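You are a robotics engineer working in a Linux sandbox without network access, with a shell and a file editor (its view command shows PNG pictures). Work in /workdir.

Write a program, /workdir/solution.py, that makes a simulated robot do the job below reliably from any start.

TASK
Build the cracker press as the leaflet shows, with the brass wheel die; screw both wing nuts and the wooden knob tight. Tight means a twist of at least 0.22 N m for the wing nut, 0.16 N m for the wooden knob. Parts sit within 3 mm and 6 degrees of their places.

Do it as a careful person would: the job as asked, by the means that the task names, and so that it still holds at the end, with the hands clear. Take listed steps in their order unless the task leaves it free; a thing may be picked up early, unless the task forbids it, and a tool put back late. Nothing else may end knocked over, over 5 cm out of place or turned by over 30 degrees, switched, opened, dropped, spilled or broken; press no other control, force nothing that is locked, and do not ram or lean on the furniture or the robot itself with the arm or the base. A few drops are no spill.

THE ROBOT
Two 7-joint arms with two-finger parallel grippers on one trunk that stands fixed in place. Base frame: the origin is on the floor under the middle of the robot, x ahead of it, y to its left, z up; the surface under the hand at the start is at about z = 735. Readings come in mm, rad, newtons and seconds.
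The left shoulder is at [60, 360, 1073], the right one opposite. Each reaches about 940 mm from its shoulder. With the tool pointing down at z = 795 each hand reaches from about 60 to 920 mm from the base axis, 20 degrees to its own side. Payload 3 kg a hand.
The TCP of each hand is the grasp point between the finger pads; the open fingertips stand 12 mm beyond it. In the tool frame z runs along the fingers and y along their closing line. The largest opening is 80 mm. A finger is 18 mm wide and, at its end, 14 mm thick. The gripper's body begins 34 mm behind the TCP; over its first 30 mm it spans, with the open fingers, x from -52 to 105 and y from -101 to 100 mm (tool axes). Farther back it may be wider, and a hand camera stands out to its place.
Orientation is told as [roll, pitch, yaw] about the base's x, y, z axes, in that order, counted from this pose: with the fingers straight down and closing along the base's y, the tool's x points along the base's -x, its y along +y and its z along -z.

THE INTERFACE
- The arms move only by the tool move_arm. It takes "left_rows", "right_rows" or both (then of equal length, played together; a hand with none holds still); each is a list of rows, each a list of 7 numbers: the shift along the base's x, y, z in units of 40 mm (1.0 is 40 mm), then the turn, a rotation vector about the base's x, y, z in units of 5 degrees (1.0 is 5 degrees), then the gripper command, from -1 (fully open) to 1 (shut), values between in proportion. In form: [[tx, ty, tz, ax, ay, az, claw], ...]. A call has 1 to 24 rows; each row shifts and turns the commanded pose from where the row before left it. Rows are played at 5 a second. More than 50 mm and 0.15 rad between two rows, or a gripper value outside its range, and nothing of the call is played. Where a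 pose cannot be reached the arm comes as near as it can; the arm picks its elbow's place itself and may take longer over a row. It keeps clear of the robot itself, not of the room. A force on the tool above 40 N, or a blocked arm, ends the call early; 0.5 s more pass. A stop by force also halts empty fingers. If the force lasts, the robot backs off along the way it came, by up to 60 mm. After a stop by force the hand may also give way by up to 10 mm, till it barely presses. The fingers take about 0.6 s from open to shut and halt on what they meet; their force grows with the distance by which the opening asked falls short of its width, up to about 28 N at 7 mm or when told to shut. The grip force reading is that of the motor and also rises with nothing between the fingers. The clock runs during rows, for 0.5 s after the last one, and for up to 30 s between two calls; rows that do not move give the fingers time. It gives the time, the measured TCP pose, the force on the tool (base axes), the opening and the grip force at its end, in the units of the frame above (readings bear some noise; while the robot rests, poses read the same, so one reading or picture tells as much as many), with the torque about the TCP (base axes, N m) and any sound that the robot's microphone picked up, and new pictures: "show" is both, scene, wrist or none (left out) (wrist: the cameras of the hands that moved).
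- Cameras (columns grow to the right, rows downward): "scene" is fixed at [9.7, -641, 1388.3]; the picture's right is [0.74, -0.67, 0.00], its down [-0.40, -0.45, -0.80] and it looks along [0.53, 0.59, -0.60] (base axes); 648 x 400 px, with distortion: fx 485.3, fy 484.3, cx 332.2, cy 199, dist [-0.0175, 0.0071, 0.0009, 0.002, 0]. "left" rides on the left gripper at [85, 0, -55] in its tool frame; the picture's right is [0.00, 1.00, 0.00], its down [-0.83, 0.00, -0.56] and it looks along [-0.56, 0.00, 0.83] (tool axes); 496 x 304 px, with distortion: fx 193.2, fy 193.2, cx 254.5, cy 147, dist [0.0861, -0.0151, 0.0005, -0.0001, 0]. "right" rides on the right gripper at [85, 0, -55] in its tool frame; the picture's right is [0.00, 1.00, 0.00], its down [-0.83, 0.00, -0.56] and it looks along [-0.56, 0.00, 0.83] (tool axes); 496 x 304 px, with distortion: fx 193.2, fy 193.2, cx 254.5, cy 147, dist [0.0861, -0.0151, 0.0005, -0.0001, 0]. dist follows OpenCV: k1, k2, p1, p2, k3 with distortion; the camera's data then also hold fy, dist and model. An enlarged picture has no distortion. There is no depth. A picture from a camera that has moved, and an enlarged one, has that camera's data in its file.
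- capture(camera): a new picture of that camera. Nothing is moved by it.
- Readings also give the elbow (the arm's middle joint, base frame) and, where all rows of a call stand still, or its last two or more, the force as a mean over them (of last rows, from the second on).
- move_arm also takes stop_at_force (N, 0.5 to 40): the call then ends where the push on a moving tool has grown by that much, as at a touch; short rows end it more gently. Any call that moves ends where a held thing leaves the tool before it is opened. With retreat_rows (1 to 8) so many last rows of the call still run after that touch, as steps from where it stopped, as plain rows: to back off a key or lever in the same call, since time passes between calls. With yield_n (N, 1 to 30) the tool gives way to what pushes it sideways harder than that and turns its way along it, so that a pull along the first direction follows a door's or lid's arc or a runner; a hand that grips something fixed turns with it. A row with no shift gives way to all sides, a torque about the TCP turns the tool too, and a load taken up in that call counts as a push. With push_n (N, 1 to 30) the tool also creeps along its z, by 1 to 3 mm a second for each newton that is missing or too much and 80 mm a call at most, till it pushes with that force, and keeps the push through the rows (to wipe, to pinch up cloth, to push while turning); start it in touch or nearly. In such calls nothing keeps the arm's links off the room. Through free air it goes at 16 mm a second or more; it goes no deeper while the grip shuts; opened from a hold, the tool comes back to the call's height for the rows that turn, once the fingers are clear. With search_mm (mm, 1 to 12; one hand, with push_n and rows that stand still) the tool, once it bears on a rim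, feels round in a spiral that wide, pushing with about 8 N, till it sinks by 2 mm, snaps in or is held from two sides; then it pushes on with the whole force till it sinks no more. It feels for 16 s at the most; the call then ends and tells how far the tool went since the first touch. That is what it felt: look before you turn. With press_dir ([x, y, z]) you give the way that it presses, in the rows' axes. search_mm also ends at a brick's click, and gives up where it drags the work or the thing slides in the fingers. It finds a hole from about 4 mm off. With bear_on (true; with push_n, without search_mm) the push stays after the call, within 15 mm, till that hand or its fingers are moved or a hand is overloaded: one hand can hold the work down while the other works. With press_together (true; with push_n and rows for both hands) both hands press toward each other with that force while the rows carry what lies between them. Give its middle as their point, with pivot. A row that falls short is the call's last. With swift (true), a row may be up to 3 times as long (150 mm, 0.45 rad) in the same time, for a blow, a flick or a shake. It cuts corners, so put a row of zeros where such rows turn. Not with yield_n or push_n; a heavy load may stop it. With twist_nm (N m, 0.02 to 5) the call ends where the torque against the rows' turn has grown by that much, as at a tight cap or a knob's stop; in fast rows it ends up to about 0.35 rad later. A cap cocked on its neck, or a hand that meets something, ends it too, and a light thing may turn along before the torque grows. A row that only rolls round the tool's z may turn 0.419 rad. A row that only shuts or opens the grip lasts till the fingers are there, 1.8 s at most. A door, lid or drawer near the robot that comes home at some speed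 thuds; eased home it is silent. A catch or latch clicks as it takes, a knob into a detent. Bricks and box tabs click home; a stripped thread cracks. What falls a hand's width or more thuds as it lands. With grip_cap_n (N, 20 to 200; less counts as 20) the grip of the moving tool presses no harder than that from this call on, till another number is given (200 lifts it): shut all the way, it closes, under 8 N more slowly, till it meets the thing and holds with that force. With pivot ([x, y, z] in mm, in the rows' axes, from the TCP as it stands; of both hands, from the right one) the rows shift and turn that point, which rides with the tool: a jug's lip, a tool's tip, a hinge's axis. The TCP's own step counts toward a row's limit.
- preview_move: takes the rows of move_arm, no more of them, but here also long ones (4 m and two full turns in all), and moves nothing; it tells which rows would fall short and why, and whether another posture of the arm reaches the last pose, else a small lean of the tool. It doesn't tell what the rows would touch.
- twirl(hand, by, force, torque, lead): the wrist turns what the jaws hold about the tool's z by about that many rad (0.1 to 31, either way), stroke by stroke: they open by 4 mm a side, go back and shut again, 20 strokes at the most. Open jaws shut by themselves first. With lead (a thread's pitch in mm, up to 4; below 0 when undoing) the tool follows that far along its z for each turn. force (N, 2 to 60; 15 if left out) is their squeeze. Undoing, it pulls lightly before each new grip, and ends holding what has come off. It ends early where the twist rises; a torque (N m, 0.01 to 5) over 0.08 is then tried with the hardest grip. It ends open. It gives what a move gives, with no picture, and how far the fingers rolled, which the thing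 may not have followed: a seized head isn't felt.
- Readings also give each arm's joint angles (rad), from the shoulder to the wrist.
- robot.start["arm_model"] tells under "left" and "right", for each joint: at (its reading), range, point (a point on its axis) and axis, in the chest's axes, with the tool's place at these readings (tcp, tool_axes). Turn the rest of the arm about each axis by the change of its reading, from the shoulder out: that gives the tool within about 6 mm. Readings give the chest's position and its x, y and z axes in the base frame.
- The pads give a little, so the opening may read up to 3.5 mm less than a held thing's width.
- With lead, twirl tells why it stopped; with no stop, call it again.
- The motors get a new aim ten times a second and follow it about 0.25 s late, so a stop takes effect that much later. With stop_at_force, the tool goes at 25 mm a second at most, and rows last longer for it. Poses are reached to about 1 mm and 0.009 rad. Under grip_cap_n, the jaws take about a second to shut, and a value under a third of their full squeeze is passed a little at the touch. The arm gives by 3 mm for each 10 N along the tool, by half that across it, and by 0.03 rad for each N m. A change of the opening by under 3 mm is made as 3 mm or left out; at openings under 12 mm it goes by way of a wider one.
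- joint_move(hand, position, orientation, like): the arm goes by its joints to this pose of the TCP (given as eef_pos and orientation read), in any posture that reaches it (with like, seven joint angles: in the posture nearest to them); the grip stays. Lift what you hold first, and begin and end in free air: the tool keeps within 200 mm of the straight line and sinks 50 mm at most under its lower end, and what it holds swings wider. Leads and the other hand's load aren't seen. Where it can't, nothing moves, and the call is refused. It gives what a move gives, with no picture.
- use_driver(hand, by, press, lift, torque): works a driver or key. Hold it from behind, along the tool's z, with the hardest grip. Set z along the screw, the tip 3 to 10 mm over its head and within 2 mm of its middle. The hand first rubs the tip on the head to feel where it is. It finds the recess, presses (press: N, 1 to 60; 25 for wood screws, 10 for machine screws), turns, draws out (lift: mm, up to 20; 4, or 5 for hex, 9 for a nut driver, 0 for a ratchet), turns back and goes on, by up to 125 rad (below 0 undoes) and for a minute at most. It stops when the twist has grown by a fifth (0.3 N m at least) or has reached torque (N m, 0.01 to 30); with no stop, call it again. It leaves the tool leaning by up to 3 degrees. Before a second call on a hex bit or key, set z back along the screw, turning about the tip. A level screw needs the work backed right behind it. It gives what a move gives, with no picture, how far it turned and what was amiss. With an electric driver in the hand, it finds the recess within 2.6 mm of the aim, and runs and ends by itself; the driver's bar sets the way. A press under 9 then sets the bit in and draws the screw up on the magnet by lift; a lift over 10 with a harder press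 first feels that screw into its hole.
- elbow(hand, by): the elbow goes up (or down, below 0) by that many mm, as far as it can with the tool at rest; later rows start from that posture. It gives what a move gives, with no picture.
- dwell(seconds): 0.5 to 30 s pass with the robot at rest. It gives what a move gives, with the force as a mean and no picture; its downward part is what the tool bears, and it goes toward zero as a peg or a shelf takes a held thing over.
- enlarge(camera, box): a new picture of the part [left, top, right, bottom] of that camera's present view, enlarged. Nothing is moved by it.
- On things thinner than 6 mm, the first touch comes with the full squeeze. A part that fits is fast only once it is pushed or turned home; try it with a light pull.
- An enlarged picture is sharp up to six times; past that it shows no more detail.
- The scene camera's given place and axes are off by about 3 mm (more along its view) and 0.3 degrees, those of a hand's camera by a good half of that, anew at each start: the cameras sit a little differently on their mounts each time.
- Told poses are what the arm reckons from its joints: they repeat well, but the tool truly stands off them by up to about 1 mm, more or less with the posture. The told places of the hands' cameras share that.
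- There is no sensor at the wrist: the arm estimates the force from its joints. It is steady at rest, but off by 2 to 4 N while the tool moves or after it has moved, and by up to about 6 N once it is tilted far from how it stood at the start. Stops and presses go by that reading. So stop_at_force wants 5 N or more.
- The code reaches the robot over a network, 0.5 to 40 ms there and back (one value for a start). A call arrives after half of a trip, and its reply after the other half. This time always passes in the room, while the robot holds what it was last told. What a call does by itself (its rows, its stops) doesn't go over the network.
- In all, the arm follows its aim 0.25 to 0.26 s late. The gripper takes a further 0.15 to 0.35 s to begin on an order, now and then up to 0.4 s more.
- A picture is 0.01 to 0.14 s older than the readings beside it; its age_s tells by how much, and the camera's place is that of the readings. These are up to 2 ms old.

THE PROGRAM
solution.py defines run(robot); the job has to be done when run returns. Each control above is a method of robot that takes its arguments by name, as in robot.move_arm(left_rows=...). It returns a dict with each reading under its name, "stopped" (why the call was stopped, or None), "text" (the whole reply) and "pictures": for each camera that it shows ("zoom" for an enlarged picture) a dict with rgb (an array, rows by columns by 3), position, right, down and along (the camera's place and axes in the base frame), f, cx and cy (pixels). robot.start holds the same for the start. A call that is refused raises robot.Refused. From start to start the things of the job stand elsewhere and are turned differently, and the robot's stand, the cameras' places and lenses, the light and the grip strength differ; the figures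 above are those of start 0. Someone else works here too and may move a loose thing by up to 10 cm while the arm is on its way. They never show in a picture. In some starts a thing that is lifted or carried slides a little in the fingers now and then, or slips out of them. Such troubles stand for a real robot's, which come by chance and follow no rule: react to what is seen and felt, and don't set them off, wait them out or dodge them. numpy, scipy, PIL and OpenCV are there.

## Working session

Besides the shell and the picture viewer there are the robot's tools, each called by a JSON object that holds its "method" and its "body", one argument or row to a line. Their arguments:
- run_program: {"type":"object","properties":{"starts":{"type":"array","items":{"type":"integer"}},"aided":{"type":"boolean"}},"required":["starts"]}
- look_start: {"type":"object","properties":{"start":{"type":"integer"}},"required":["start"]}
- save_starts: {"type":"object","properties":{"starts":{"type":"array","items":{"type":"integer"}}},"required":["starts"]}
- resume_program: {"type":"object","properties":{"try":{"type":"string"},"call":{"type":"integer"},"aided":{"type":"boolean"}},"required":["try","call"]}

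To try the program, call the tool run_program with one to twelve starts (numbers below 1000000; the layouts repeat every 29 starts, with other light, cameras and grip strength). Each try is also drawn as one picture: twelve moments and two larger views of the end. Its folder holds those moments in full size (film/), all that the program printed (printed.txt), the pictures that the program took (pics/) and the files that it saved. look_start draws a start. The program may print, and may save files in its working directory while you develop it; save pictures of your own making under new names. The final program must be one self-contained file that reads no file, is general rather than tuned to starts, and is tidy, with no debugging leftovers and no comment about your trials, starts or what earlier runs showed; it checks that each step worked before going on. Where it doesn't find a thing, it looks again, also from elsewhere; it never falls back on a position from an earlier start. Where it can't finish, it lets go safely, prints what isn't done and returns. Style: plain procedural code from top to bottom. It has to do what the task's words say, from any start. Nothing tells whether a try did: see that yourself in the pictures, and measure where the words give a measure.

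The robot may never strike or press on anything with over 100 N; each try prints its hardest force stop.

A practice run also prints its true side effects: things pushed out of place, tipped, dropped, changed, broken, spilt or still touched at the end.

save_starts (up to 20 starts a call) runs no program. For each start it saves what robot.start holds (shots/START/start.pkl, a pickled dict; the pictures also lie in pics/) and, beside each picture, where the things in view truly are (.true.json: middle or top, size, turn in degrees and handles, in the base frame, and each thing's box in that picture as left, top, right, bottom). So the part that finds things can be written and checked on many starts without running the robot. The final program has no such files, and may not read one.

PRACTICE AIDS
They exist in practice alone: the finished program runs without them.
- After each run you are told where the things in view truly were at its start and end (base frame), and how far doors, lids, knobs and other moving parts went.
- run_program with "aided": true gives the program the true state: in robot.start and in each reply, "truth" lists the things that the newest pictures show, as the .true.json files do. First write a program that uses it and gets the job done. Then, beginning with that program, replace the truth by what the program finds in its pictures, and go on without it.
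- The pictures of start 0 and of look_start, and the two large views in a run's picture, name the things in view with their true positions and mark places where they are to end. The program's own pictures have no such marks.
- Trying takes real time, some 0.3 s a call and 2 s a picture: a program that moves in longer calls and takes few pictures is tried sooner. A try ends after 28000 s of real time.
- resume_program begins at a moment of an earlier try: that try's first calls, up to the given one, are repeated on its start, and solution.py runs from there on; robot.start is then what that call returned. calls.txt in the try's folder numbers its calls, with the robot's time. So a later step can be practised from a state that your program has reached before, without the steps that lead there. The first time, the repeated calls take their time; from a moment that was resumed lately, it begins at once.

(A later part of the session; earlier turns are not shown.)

View /workdir/runs/034_start34/film.png

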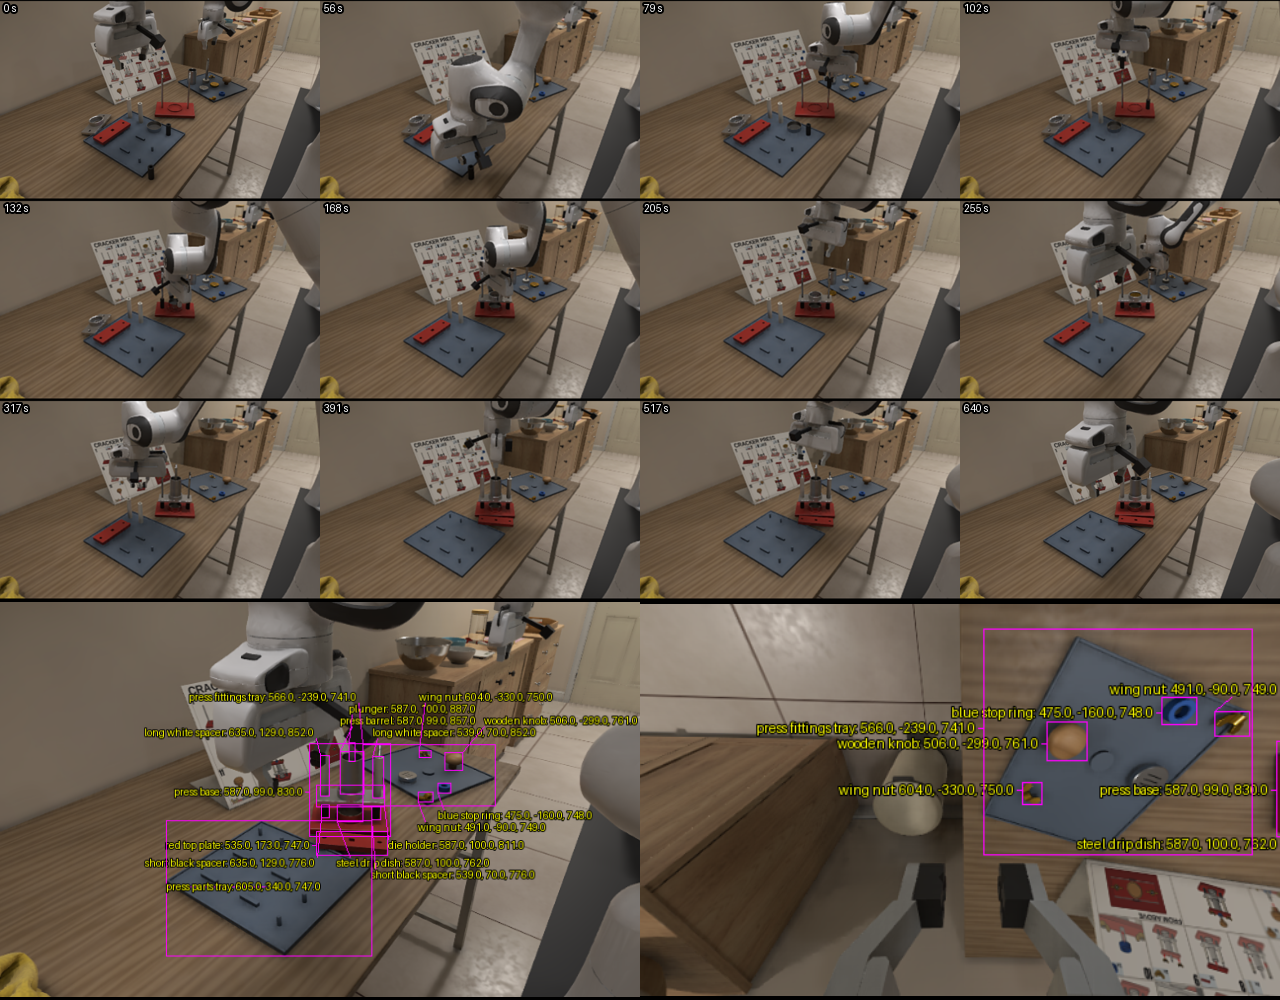

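```bash
cd /workdir/dev; wc -l p*.py hook.py; cat p1_shapes.py
```

```text
  271 p1_shapes.py
  334 p2_vision.py
  229 p3_motion.py
  165 p4_look.py
   98 p5_take.py
  248 p6_build.py
  282 p7_shift.py
   64 p8_seek.py
   80 p9_job.py
   26 plan.py
   61 hook.py
 1858 total
"""Builds the cracker press in the order of its leaflet. Lengths are in mm; poses are 4 x 4 matrices."""
from contextlib import suppress
from itertools import product
from types import SimpleNamespace

import cv2
import numpy as np
from scipy.spatial import cKDTree
from scipy.spatial.distance import cdist
from scipy.spatial.transform import Rotation

cv2.setNumThreads(1)

TABLE = 735.0
POST_X, POST_TOP = 56.0, 191.0
HANDS = ('left', 'right')

now = SimpleNamespace()  # the robot, its last reading and what is known of the things


# ---------------------------------------------------------------- poses

def shift(x=0.0, y=0.0, z=0.0):
    pose = np.eye(4)
    pose[:3, 3] = x, y, z
    return pose


def turn(axis, degrees):
    c, s = np.cos(np.radians(degrees)), np.sin(np.radians(degrees))
    i, j = {'x': (1, 2), 'y': (2, 0), 'z': (0, 1)}[axis]
    pose = np.eye(4)
    pose[i, i], pose[i, j], pose[j, i], pose[j, j] = c, -s, s, c
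    return pose


def turns_of(period):
    return [turn('z', yaw) for yaw in range(0, 360, period or 5)]


def inverse(pose):
    back = np.eye(4)
    back[:3, :3] = pose[:3, :3].T
    back[:3, 3] = -pose[:3, :3].T @ pose[:3, 3]
    return back


def apply(pose, points):
    return np.asarray(points, float) @ pose[:3, :3].T + pose[:3, 3]


def unit(vectors):
    return vectors / np.maximum(np.linalg.norm(vectors, axis=-1, keepdims=True), 1e-9)


def wrap(degrees, period=360.0):
    return (degrees + period / 2) % period - period / 2


def heading(pose):
    return np.degrees(np.arctan2(pose[1, 0], pose[0, 0]))


def tilt(pose):
    return np.degrees(np.arccos(np.clip(pose[2, 2], -1, 1)))


def apart(a, b):
    """The level distance between two poses."""
    return np.linalg.norm(a[:2, 3] - b[:2, 3])


def upright(pose, pivot=(0, 0, 0)):
    """A pose without its tilt, turned about a point of its own."""
    return shift(*apply(pose, pivot)) @ turn('z', heading(pose)) @ shift(*-np.array(pivot, float))


def unrolled(pose):
    """The pose of a thing on its side, turned about its axis until its x is level."""
    return pose @ turn('z', -np.degrees(np.arctan2(pose[2, 0], pose[2, 1])))


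def at_height(pose, z):
    return shift(z=z - pose[2, 3]) @ pose


def neighbours(pose, by):
    return [pose @ shift(x, y) for x, y in ((by, 0), (-by, 0), (0, by), (0, -by))]


def best_of(results):
    """The result, a pose with its score, that scores highest."""
    return max(results, key=lambda result: result[1])


DOWN = turn('y', 180)


# ---------------------------------------------------------------- shapes of the things

def block(x0, x1, y0, y1, z0, z1, frame=np.eye(4)):
    middle = shift((x0 + x1) / 2, (y0 + y1) / 2, (z0 + z1) / 2)
    return False, frame @ middle, np.abs([x1 - x0, y1 - y0, z1 - z0]) / 2


def cylinder(r, z0, z1, x=0.0, y=0.0, frame=np.eye(4)):
    return True, frame @ shift(x, y, (z0 + z1) / 2), np.array([r, r, (z1 - z0) / 2])


def line(a, b, spacing=2.0):
    """Points along an edge, each followed by the edge's direction."""
    a, b = np.array(a, float), np.array(b, float)
    n = max(2, int(np.linalg.norm(b - a) / spacing))
    points = a + (np.arange(n)[:, None] + 0.5) / n * (b - a)
    return np.hstack([points, np.tile(unit(b - a), (n, 1))])


def chain(corners, spacing=2.0):
    return np.vstack([line(a, b, spacing) for a, b in zip(corners, corners[1:])])


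def rectangle(x, y, z, spacing=4.0):
    return chain([(x, y, z), (-x, y, z), (-x, -y, z), (x, -y, z), (x, y, z)], spacing)


def circle(r, z, x=0.0, n=48):
    a = np.arange(n) * 2 * np.pi / n
    return np.column_stack([x + r * np.cos(a), r * np.sin(a), np.full(n, z), -np.sin(a), np.cos(a), np.zeros(n)])


def skin(solid, spacing):
    """Points all over the surface of a solid."""
    is_round, frame, half = solid
    x, y, z = (np.linspace(-h, h, 2 + int(2 * h / spacing)) for h in half)
    if is_round:
        rings = [(half[0], h) for h in z] + [(r, h) for r in x[(x > 0) & (x < half[0])] for h in z[[0, -1]]]
        points = np.vstack([circle(r, h, n=max(8, int(2 * np.pi * r / spacing)))[:, :3] for r, h in rings])
    else:
        points = np.stack(np.meshgrid(x, y, z), -1).reshape(-1, 3)
        points = points[(np.abs(points) > half - 1e-6).any(1)]
    return apply(frame, points)


def shape(solids, edges, tubes, colour, face, period=0, spacing=5.0, yaws=None):
    """A thing's model. Solids hide and obstruct; edges and the flanks of tubes (r, z0, z1, x) are matched in
    pictures; face holds points of the thing's colour; period is its symmetry about z (0: round), and yaws the range
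    of headings in which it is sought."""
    return dict(solids=solids, edges=np.vstack(edges), tubes=tubes, colour=colour, face=np.vstack(face)[:, :3],
                period=period, yaws=yaws or (0, period), skin=np.vstack([skin(s, spacing) for s in solids]))


def face_of(model, pose):
    """Points that show a model's colour; those of a round thing on its side lie along its axis."""
    is_round, _, half = model['solids'][0]
    if is_round and 45 < tilt(pose) < 135 and model is not SHAPES['nut']:
        return apply(pose, line((0, 0, 1), (0, 0, 2 * half[2] - 1), half[2] / 6)[:, :3])
    return apply(pose, model['face'] * (1, 1, tilt(pose) < 135))


def tube(r, bore, height, colour):
    core = [line((0, 0, 0), (0, 0, height), 3)] if colour == 'black' else []
    return shape([cylinder(r, 0, height)], [circle(r - 0.25, height), circle(bore, height, n=32), circle(r, 0)],
                 [(r, 0, height, 0)], colour, [circle((r + bore) / 2, height, n=16)] + core)


def disc(colour):
    return shape([cylinder(24, 0, 10)], [circle(23.6, 10, n=64), circle(24, 0.4, n=32)], (), colour,
                 [circle(20, 10, n=16)])


def tray(fittings):
    rims = [block(-125, 125, 136 * s, 140 * s, 0, 10.5) for s in (-1, 1)]
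    rims += [block(121 * s, 125 * s, -140, 140, 0, 10.5) for s in (-1, 1)]
    return shape(rims + fittings, [rectangle(125, 140, 12, 10), rectangle(125, 140, 0, 10)], (), 'slate',
                 [rectangle(110, 125, 6, 20)], 360, 6, (-135, -45))


def wing(side):
    outline = [(8.5, 2.8), (15.2, 6.2), (18.8, 14), (17, 21), (11, 21), (7.3, 12)]
    flanks = [chain([(side * x, y, z) for x, z in outline], 2) for y in (-2, 2)]
    return np.vstack(flanks + [line((side * x, -2, z), (side * x, 2, z), 1) for x, z in outline[2:5]])


SIDES = (-1, 1)
SHEET = turn('y', 26.8)
SHAPES = {
    'base': shape([block(-84.8, 84.8, -54.7, 54.7, 0, 15), cylinder(32.5, 15, 22)]
                  + [cylinder(r, 15, z, s * POST_X) for r, z in ((3.8, POST_TOP - 3), (3, POST_TOP)) for s in SIDES],
                  [rectangle(84.8, 54.7, 15, 8), rectangle(85, 55, 1.3, 12)]
                  + [circle(2.9, POST_TOP, s * POST_X, 24) for s in SIDES],
                  [(r, z0, z1, s * POST_X) for r, z0, z1 in ((3.73, 22, 160), (3.94, 165, 187)) for s in SIDES], 'red',
                  [rectangle(77, 47, 15, 12), rectangle(40, 38, 15, 12)], 180),
    'dish': shape([cylinder(27.3, 0, 18), cylinder(28.5, 12, 18)],
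                  [circle(28.5, 18, n=64), circle(27, 18, n=32), circle(27.3, 0, n=32)], (), 'steel',
                  [circle(20, 18, n=12), circle(8, 18, n=4)]),
    'black spacer': tube(8.95, 5.15, 46, 'black'),
    'white spacer': tube(8.95, 5.15, 90, 'white'),
    'holder': shape([block(-70, 70, -28.6, 28.6, 0, 8), cylinder(28.7, 8, 25)],
                    [rectangle(70, 28.6, 8), rectangle(70, 28.6, 0, 8), circle(28.7, 25), circle(25.9, 25)]
                    + [circle(4.8, 8, s * POST_X, 20) for s in SIDES], (), 'steel',
                    [line((42 * s, -22, 8), (42 * s, 22, 8), 6) for s in SIDES], 180),
    'die': disc('brass'),
    'spare die': disc('steel'),
    'barrel': tube(24, 21, 80, 'steel'),
    'plunger': shape([cylinder(20, 0, 14), block(-4.75, 4.75, -4.75, 4.75, 14, 128), cylinder(3.8, 128, 140)],
                     [circle(19.7, 14), circle(20, 0, n=24), rectangle(4.75, 4.75, 128, 1.5), circle(3.6, 139, n=16)]
                     + [line((4.75 * a, 4.75 * b, 14), (4.75 * a, 4.75 * b, 128), 6) for a in SIDES for b in SIDES],
                     [(3.7, 128, 139, 0)], 'white', [circle(14, 14, n=16)], 90),
    'top plate': shape([block(-70, 70, -26, 26, 0, 12)],
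                       [rectangle(70, 26, 12), rectangle(70, 26, 0, 6), rectangle(5.5, 5.5, 12, 2)]
                       + [circle(5, 12, s * POST_X, 16) for s in SIDES], (), 'red',
                       [rectangle(64, 19, 12, 10)], 180),
    'nut': shape([cylinder(8.3, 0, 12)] + [block(8 * s, 17 * s, -2, 2, 7, 21) for s in SIDES],
                 [circle(8.3, 12, n=32), circle(4.6, 12, n=16), circle(8.3, 0, n=32), wing(-1), wing(1)],
                 [(8.3, 0, 12, 0)], 'brass',
                 [line((10 * s, 0, 8), (15 * s, 0, 18), 3) for s in SIDES] + [circle(6.5, 9, n=6)], 180, 3),
    'ring': tube(15, 7.8, 14, 'blue'),
    'knob': shape([cylinder(11, 0, 18), cylinder(21, 19, 38)], [circle(11, 0, n=24)], [(11, 0, 16, 0)], 'beech',
                  [circle(16, 39, n=12), circle(6, 41, n=4)]),
    'left tray': tray([block(x - 4, x + 4, y - 20, y + 20, 6, 14) for x in (-75, 5) for y in (-20, 80)]
                      + [cylinder(3.5, 6, 24, x, y) for x, y in ((-85, -95), (-20, -95), (85, 45), (85, 105))]),
    'right tray': tray([cylinder(16, 6, 12, x, -20) for x in (-78, 0)]),
    'leaflet': shape([block(0, 1, -210, 210, 0, 297, SHEET)],
                     [chain(apply(SHEET, [(0, 210, 297), (0, 210, 0), (0, -210, 0), (0, -210, 297)]), 8)], (),
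                     'white', [apply(SHEET, line((0, -200, 4), (0, 200, 4), 10)[:, :3])], 360, 12, (-45, 45)),
}
KNOB_HEAD = np.array([(21, 19), (24, 24), (24, 32), (20, 38), (10, 41)])


def fingers(opening):
    """The solids of both fingers in the tool's frame."""
    solids = []
    for s in SIDES:
        face = shift(y=s * opening / 2)
        solids += [block(-9, 9, 0, 14 * s, -5, 12.5, face), block(-10.5, 10.5, 10 * s, 24 * s, -34, -22, face),
                   block(-10, 10, -3.5, 3.5, -21, 0, face @ shift(0, 11.5 * s, -4) @ turn('x', 27 * s))]
    return solids


def finger_shape(opening):
    ridges = [((8.2, 2, 9.9), (8.2, 13, 9.9)), ((-9.3, 0.4, -2.9), (-9.3, 0.4, 1.6)),
              ((8.7, 14.4, -2.4), (8.7, 14.4, 8.6)), ((8.7, 9.6, -2.4), (8.7, 9.6, 8.6)),
              ((8.7, 15.5, -5.4), (9.7, 21.5, -15.4)), ((7.7, 9.8, -4.4), (-8.3, 9.8, -4.4))]
    edges = [line(*[(x, s * (opening / 2 + y), z) for x, y, z in ends], 0.7) for ends in ridges for s in SIDES]
    return dict(solids=[], edges=np.vstack(edges), tubes=())


def placed(solids, pose):
    return [(is_round, pose @ frame, half) for is_round, frame, half in solids]


def solids_of(things):
    return [solid for thing in things for solid in placed(SHAPES[thing['kind']]['solids'], thing['pose'])]


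def points_of(things):
    return np.vstack([np.zeros((0, 3))] + [apply(thing['pose'], SHAPES[thing['kind']]['skin']) for thing in things])


def height_of(kind):
    return SHAPES[kind]['skin'][:, 2].max()


def middle(kind, pose):
    return apply(pose, (0, 0, height_of(kind) / 2))


def resting(kind, lean, floor):
    """The pose of a thing that is tipped by lean about its x, with its middle over the origin, on a floor."""
    pose = turn('x', lean) @ shift(z=-height_of(kind) / 2)
    return shift(z=floor - apply(pose, SHAPES[kind]['skin'])[:, 2].min()) @ pose
```

```bash
cd /workdir/dev; cat p3_motion.py p4_look.py
```

```text
# ---------------------------------------------------------------- the arms

SHOULDERS = {'left': np.array([60.0, 360.0, 1073.0]), 'right': np.array([60.0, -360.0, 1073.0])}
MID_ROLL = {'left': -45.0, 'right': 45.0}
FULL_STRETCH, FOLDED = 706.0, 250.0
FINGERTIP = 12.5
TOUCH = 7.0
# The hand behind the fingers as columns in the tool's frame: x0, x1, y0, y1 and the z of their front.
HAND_BODY = [(-21, 21, -102, 102, -34), (-29, 29, -102, 102, -50), (-53, 0, -16, 16, -43), (72, 106, -13, 13, -44),
             (0, 72, -13, 13, -60), (-44, 44, -18, 18, -105), (-38, 38, -88, 88, -110)]
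FOREARM_RADIUS = 54.0


class Setback(Exception):
    """A step did not go as it should."""


def lost(thing, why):
    """Notes that a thing has to be sought anew. Gives the setback to raise."""
    thing['lost'] = True
    return Setback(f'the {thing["kind"]} {why}')


def tcp(hand):
    pose = shift(*now.reading[hand + '_eef_pos'])
    pose[:3, :3] = Rotation.from_euler('xyz', now.reading[hand + '_orientation']).as_matrix()
    return pose @ DOWN


def opening(hand):
    return now.reading[hand + '_gripper_width']


def yaw_of(tool):
    return np.degrees(np.arctan2(-tool[0, 1], tool[1, 1]))


def bearing(hand, tool):
    x, y = tool[:2, 3] - SHOULDERS[hand][:2]
    return np.degrees(np.arctan2(y, x))


def roll_of(hand, tool):
    """How far the last joint is from the middle of its range, which spans 164 degrees either way."""
    return wrap(yaw_of(tool) - bearing(hand, tool) - MID_ROLL[hand])


def arm_frame(hand, tool):
    """The tool's frame, turned about its z so that its x points to the shoulder's side."""
    x, y, _ = apply(inverse(tool), SHOULDERS[hand])
    return tool @ turn('z', np.degrees(np.arctan2(y, x)))


def wrist(hand, tool):
    return apply(arm_frame(hand, tool), (88, 0, -207))


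def stretch(hand, tool):
    return np.linalg.norm(wrist(hand, tool) - SHOULDERS[hand])


def forearm(hand, tool):
    """The middles of balls that cover the wrist and the forearm, which bulges toward the other arm."""
    joint, inward = wrist(hand, tool), -np.sign(SHOULDERS[hand][1]) * arm_frame(hand, tool)[:3, 1]
    rising = unit(unit(SHOULDERS[hand] - joint) + (0, 0, 0.2))
    return np.array([joint + s * inward + t * rising for s in (0, 45, 90) for t in (0, 60, 120)])


def hand_columns(shut, wide):
    """The columns of the whole hand, with its fingers anywhere between two openings."""
    finger = [(-9, 9, 0, 14, FINGERTIP - 1), (-10, 10, 3, 19, -4), (-10.5, 10.5, 9, 25, -13)]
    spans = [(x0, x1, *sorted((s * (shut / 2 + y0), s * (wide / 2 + y1))), z)
             for x0, x1, y0, y1, z in finger for s in SIDES]
    return np.array(spans + HAND_BODY)


def gap_to(columns, points):
    x0, x1, y0, y1, front = columns.T[..., None]
    x, y, z = points.T
    beyond = np.array([np.maximum(x0 - x, x - x1), np.maximum(y0 - y, y - y1), z - front])
    return (np.linalg.norm(np.maximum(beyond, 0), axis=0) + np.minimum(beyond.max(0), 0)).min(initial=99)


def clearance(hand, tool, columns, points):
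    """The room between points and a hand that comes to a pose along its fingers, with its wrist and forearm."""
    local, balls = apply(inverse(tool), points[points[:, 2] > tool[2, 3] - 90]), forearm(hand, tool)
    return min(gap_to(columns, local[(np.abs(local[:, :2]) < 125).all(1) & (local[:, 2] < 30)]),
               cdist(balls, points[points[:, 2] > balls[:, 2].min() - 80]).min(initial=999) - FOREARM_RADIUS)


def corners_of(columns):
    return np.array([(x, y, z) for x0, x1, y0, y1, z in columns for x in (x0, x1) for y in np.linspace(y0, y1, 5)])


def clears_floor(tool, columns, floor=None):
    """Whether the fingers stay just over a floor, or over what lies under them, and the rest of the hand a bit more."""
    corners = corners_of(columns)
    points = apply(tool, corners)
    return (points[:, 2] > (floor_at(points) if floor is None else floor) + np.where(corners[:, 2] > -30, 0.8, 4)).all()


def way(hand, start, goal, step):
    """Poses from start to goal, at most step apart, that keep the last joint within its range."""
    spin = roll_of(hand, goal) - roll_of(hand, start) + wrap(bearing(hand, goal) - bearing(hand, start))
    swing = Rotation.from_matrix((turn('z', -spin) @ goal @ inverse(start))[:3, :3]).as_rotvec()
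    stride = goal[:3, 3] - start[:3, 3]
    count = int(max(np.linalg.norm(stride) / step, np.hypot(spin, np.degrees(np.linalg.norm(swing))) / 7.5)) + 1
    poses = []
    for t in np.arange(1, count + 1) / count:
        poses.append(shift(*start[:3, 3] + t * stride) @ turn('z', t * spin))
        poses[-1][:3, :3] = poses[-1][:3, :3] @ Rotation.from_rotvec(t * swing).as_matrix() @ start[:3, :3]
    return poses


def blend(a, b, share):
    """The pose that lies a share of the way from a to b."""
    swing = Rotation.from_matrix(b[:3, :3] @ a[:3, :3].T).as_rotvec()
    pose = shift(*a[:3, 3] + share * (b - a)[:3, 3])
    pose[:3, :3] = Rotation.from_rotvec(share * swing).as_matrix() @ a[:3, :3]
    return pose


def rows_through(hand, poses):
    rows = []
    for a, b in zip([now.aim[hand]] + poses, poses):
        spin = Rotation.from_matrix(b[:3, :3] @ a[:3, :3].T).as_rotvec(degrees=True)
        rows.append([*map(float, (b - a)[:3, 3] / 40), *map(float, spin / 5), now.claw[hand]])
    return rows


def follow_load(hand):
    """Notes where the thing in a hand now is, and whether it is still between the fingers."""
    thing = now.held.get(hand)
    if thing:
        thing['pose'] = tcp(hand) @ thing['in hand']
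        if opening(hand) < thing['width'] - 4:
            del now.held[hand]
            raise lost(thing, 'slipped out of the fingers')


def play(hand, poses, **options):
    """Takes the tool through poses, a row each. Tells why it was stopped, if it was. The arm lands a little off at
    random, so its aim is taken to lie between where it was sent and where it stands."""
    for k in range(0, len(poses), 24):
        rows, goal = rows_through(hand, poses[k:k + 24]), poses[k:k + 24][-1]
        now.reading = now.robot.move_arm(**{hand + '_rows': rows}, **options)
        stopped = now.reading['stopped']
        miss = np.linalg.norm((tcp(hand) - goal)[:3, 3])
        if miss > 12 and not stopped and 'push_n' not in options:
            stopped = 'the pose is out of its reach'
        now.aim[hand] = blend(goal, tcp(hand), 1.0 if stopped or miss > 4 or 'push_n' in options else 0.4)
        follow_load(hand)
        if stopped:
            return stopped
    return None


def move(hand, *goals, step=12.0):
    """Goes straight from goal to goal through free air and comes to rest."""
    poses = [pose for a, b in zip((now.aim[hand],) + goals, goals) for pose in way(hand, a, b, step)]
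    stopped = play(hand, poses + poses[-1:])
    if stopped:
        raise Setback(f'the {hand} hand was stopped: {stopped}')


def feel(hand, goal, step=4.0, force=TOUCH):
    """Goes down toward a goal until the tool touches something. Gives the height that is left."""
    play(hand, way(hand, now.aim[hand], goal, step), stop_at_force=force)
    return tcp(hand)[2, 3] - goal[2, 3]


def claw_for(width):
    return float(np.clip(1 - width / 40, -1, 1))


def set_fingers(hand, width):
    now.claw[hand] = claw_for(width)
    play(hand, [now.aim[hand]])


def obstacles(*but):
    """Points on all that stands on the table."""
    return points_of(things_but(*but, *now.held.values()))


def within_reach(hand, tool):
    """A pose, drawn toward the shoulder if the arm cannot reach it."""
    while stretch(hand, tool) > FULL_STRETCH:
        tool = shift(*4 * unit(SHOULDERS[hand][:2] - tool[:2, 3])) @ tool
    return tool


def travel(hand, goal):
    """Rises, crosses over all that stands on the table and stops over a goal."""
    body = corners_of(hand_columns(0, 80))
    if hand in now.held:
        body = np.vstack([body, apply(now.held[hand]['in hand'], SHAPES[now.held[hand]['kind']]['skin'])])
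    tall = obstacles()
    tall = tall[tall[:, 2] > TABLE + 150]
    skyline = np.full((130, 160), TABLE + 150, np.float32)
    np.maximum.at(skyline, tuple((tall[:, :2] / 10 + (0, 80)).astype(int).T), tall[:, 2])
    skyline = cv2.dilate(skyline, np.ones((7, 7), np.uint8))
    start = now.aim[hand]
    poses = [start] + way(hand, start, goal, 40)
    needed = []
    for pose in poses:
        points = np.vstack([apply(pose, body), forearm(hand, pose) - (0, 0, FOREARM_RADIUS)])
        under = skyline[tuple(np.clip(points[:, :2] / 10 + (0, 80), 0, (129, 159)).astype(int).T)]
        needed.append(pose[2, 3] + (under + 16 - points[:, 2]).max())
    needed[0], needed[-1] = max(needed[0], start[2, 3]), max(needed[-1], goal[2, 3])
    order = np.arange(len(poses))
    heights = (np.array(needed) - 22 * np.maximum(np.abs(order - order[:, None]) - 1, 0)).max(1)
    poses = [within_reach(hand, at_height(pose, z)) for pose, z in zip(poses, heights)]
    stopped = play(hand, way(hand, start, poses[0], 25) + poses[1:] + poses[-1:])
    if stopped:
        raise Setback(f'the {hand} hand was stopped: {stopped}')


def park(hand):
    """Takes a hand out of the other's way."""
    side = np.sign(SHOULDERS[hand][1])
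    if side * tcp(hand)[1, 3] < 400 or tcp(hand)[2, 3] < 1000:
        travel(hand, shift(460, side * 430, 1030) @ DOWN)


def other_hand(hand):
    return HANDS[hand == 'left']


# ---------------------------------------------------------------- looking

# Where the left hand looks from, and its pitch; the right hand mirrors it.
SURVEY = [(430, 300, 12), (520, 170, 15), (610, 390, 15), (720, 220, 12)]
SECOND_SURVEY = [(720, 380, 12), (640, 170, 12), (540, 380, 10), (400, 180, 8)]
# What is on the table, in the order in which it is sought, and how far above the table it usually rests.
INVENTORY = [('leaflet', 0), ('base', 0), ('left tray', 0), ('right tray', 0),
             ('ring', 4), ('die', 12), ('top plate', 8), ('holder', 12), ('knob', 4),
             ('white spacer', 6), ('white spacer', 6), ('plunger', 4), ('barrel', 4), ('spare die', 12), ('dish', 4),
             ('black spacer', 4), ('black spacer', 4), ('nut', 4), ('nut', 4)]
SURE = 0.2
MOUNT = shift(85, 0, -55) @ turn('y', -34.26) @ turn('z', 90)  # where a camera is meant to sit on its hand


def view_from(hand, picture):
    tool = tcp(hand)
    return make_view(picture, tool @ now.mount[hand], placed(fingers(opening(hand)), tool), now.wood[hand])


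def wide_view(hand):
    return view_from(hand, now.robot.capture(camera=hand)['pictures'][hand])


def close_view(hand, points, margin):
    """An enlarged view of points, with a margin in mm."""
    lens = now.lens[hand]
    local = apply(inverse(tcp(hand) @ now.mount[hand]), points)
    pixels = local[:, :2] / local[:, 2:] * lens['f'] + (lens['cx'], lens['cy'])
    centre, size = (pixels.max(0) + pixels.min(0)) / 2, np.array(lens['rgb'].shape[1::-1])
    share = np.clip(((np.ptp(pixels, axis=0) + 2 * margin * lens['f'] / local[:, 2].mean()) / size).max(), 0.2, 0.98)
    corner = np.clip(centre - share * size / 2, 0, (1 - share) * size)
    box = [int(v) for v in (*corner, *corner + share * size)]
    return view_from(hand, now.robot.enlarge(camera=hand, box=box)['pictures']['zoom'])


def past_load(view):
    """A view, just taken, without what the hands hold."""
    return masked(view, solids_of(now.held.values()), 2)


def wood_in(view):
    """The colour of the table in a view: that of the warmer half of its top, but for the warmest things on it."""
    points = np.array([(x, y, TABLE) for x in range(330, 700, 8) for y in range(-460, 461, 8)])
    colours = pick(view['rgb'], project(view, points[in_sight(view, points, [])])[0][None])[0] + 1
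    order = np.argsort(colours[:, 0] / colours[:, 2])
    return np.median(colours[order[int(0.5 * len(order)):int(0.85 * len(order))]], 0)


def calibrate(hand):
    """Takes a camera's colour cast from the table, and its true place on the hand from the fingers."""
    now.lens[hand] = now.robot.capture(camera=hand)['pictures'][hand]
    now.mount[hand], now.wood[hand] = MOUNT, WOOD
    now.wood[hand] = wood_in(view_from(hand, now.lens[hand]))
    picture = now.robot.enlarge(camera=hand, box=[100, 150, 410, 304])['pictures']['zoom']
    view = make_view(picture, MOUNT, [], now.wood[hand])
    tries = [fit(finger_shape(opening(hand)), shift(x=x), [view], [3, 3, 3, 0, 0, 0], 4) for x in (-3, 0, 3)]
    now.mount[hand] = inverse(best_of(tries)[0]) @ MOUNT


def survey(places):
    """Views of the whole table from both hands."""
    views = []
    for x, y, pitch in places:
        for hand, side in zip(HANDS, (1, -1)):
            goal = shift(x, side * y, 1040) @ turn('y', pitch) @ DOWN
            if hand not in now.held:
                now.claw[hand] = -1.0
                travel(hand, goal)
                if hand not in now.mount:
                    calibrate(hand)
                views.append(wide_view(hand))
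    return views


def rests_of(kind, level, leans=None):
    return [resting(kind, lean, TABLE + level) for lean in leans or ((0, 90) if kind == 'nut' else (0,))]


def area_for(kind):
    """Where to seek a kind of thing, as x0, x1, y0, y1: around the trays, once they are found."""
    trays = [thing['pose'][:2, 3] for thing in now.things if 'tray' in thing['kind']]
    if len(trays) < 2:
        return 290, 960, -560 * (kind != 'left tray'), 520 * (kind != 'right tray')
    x = np.mean(trays, 0)[0]
    return x - 200, x + 290, trays[1][1] - 220, trays[0][1] + 300


def square_around(pose, half):
    x, y = pose[:2, 3]
    return x - half, x + half, y - half, y + half


def take_stock():
    """Finds all things on the table, looking again from elsewhere if one is not plain to see."""
    views, more = survey(SURVEY), []
    for kind, level in INVENTORY:
        area, rests = area_for(kind), rests_of(kind, level)
        pose, score = find(kind, rests, views, area, things_but())
        if score < (SURE if 'tray' in kind else 0.33):
            more = more or survey(SECOND_SURVEY)
            pose, score = best_of([find(kind, rests, some, area, things_but()) for some in (views + more, more)])
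        if score < SURE and kind in ('base', 'left tray', 'right tray'):
            raise Setback(f'the {kind} is not to be found')
        now.things.append(dict(kind=kind, pose=shift(550, 0, TABLE) if pose is None else pose, level=level,
                               built=kind == 'base', lost=score < SURE / 2, misses=0, vain=0))


def things_but(*but):
    return [thing for thing in now.things if not thing['lost'] and not any(thing is other for other in but)]


def named(kind):
    return next(thing for thing in now.things if thing['kind'] == kind)


def screens(thing):
    """The solids that may hide a thing."""
    return solids_of([other for other in things_but(thing, *now.held.values())
                      if apart(other['pose'], thing['pose']) < 260 and 'tray' not in other['kind']])


def landmark():
    """The part by which the press is found: the base, until the top plate hides it."""
    return named('top plate' if named('top plate')['built'] else 'base')


def set_pose(thing, pose):
    """Notes where a thing is; the base and the top plate take the rest of the press along."""
    change = pose @ inverse(thing['pose'])
    for other in now.things:
        if other is thing or thing['kind'] in ('base', 'top plate') and thing['built'] and other['built']:
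            other['pose'] = change @ other['pose']


def spot(thing, views, thorough):
    """Finds a thing in the views where it was, or else where someone may have moved it; a thorough search allows for
    its having toppled. Tells its score."""
    kind, before = thing['kind'], thing['pose']
    pose, score = resettle(kind, before, views, 5, screens(thing))
    if score < 0.45:
        centre = shift(*middle(kind, before))
        known = [other for other in things_but(thing) if not (thing['built'] and other['built'])]
        toppled = kind in LYING and (thorough or tilt(before) > 45)
        rests = rests_of(kind, thing['level'], (0, LYING[kind]) if toppled else None)
        elsewhere, merit = find(kind, rests, views, square_around(centre, 180), known)
        if merit > max(0.33, score + 0.1) and apart(shift(*middle(kind, elsewhere)), centre) < 125:
            pose, score = elsewhere, merit
    if thing['built']:
        change = heading(pose) - heading(before)
        pose = at_height(upright(pose), before[2, 3]) @ turn('z', wrap(change, 180) - change)
    if score > 0.33 and np.abs(points_of([thing]) - apply(pose, SHAPES[kind]['skin'])).max() > 2.5:
        set_pose(thing, pose)
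    return score


def check_around(thing, views):
    """Finds a thing and its loose neighbours in the views. Tells its score, and whether all stand where they stood."""
    loose = [other for other in things_but(thing, *now.held.values()) if other['kind'] in GRIPS and not other['built']
             and apart(other['pose'], thing['pose']) < 200
             and share_seen(other['kind'], other['pose'], views, screens(other)) > 0.7]
    before = [other['pose'] for other in [thing] + loose]
    scores = [spot(other, views, other is thing) for other in [thing] + loose]
    return scores[0], all(apart(pose, other['pose']) < 8 for pose, other in zip(before, [thing] + loose))
```

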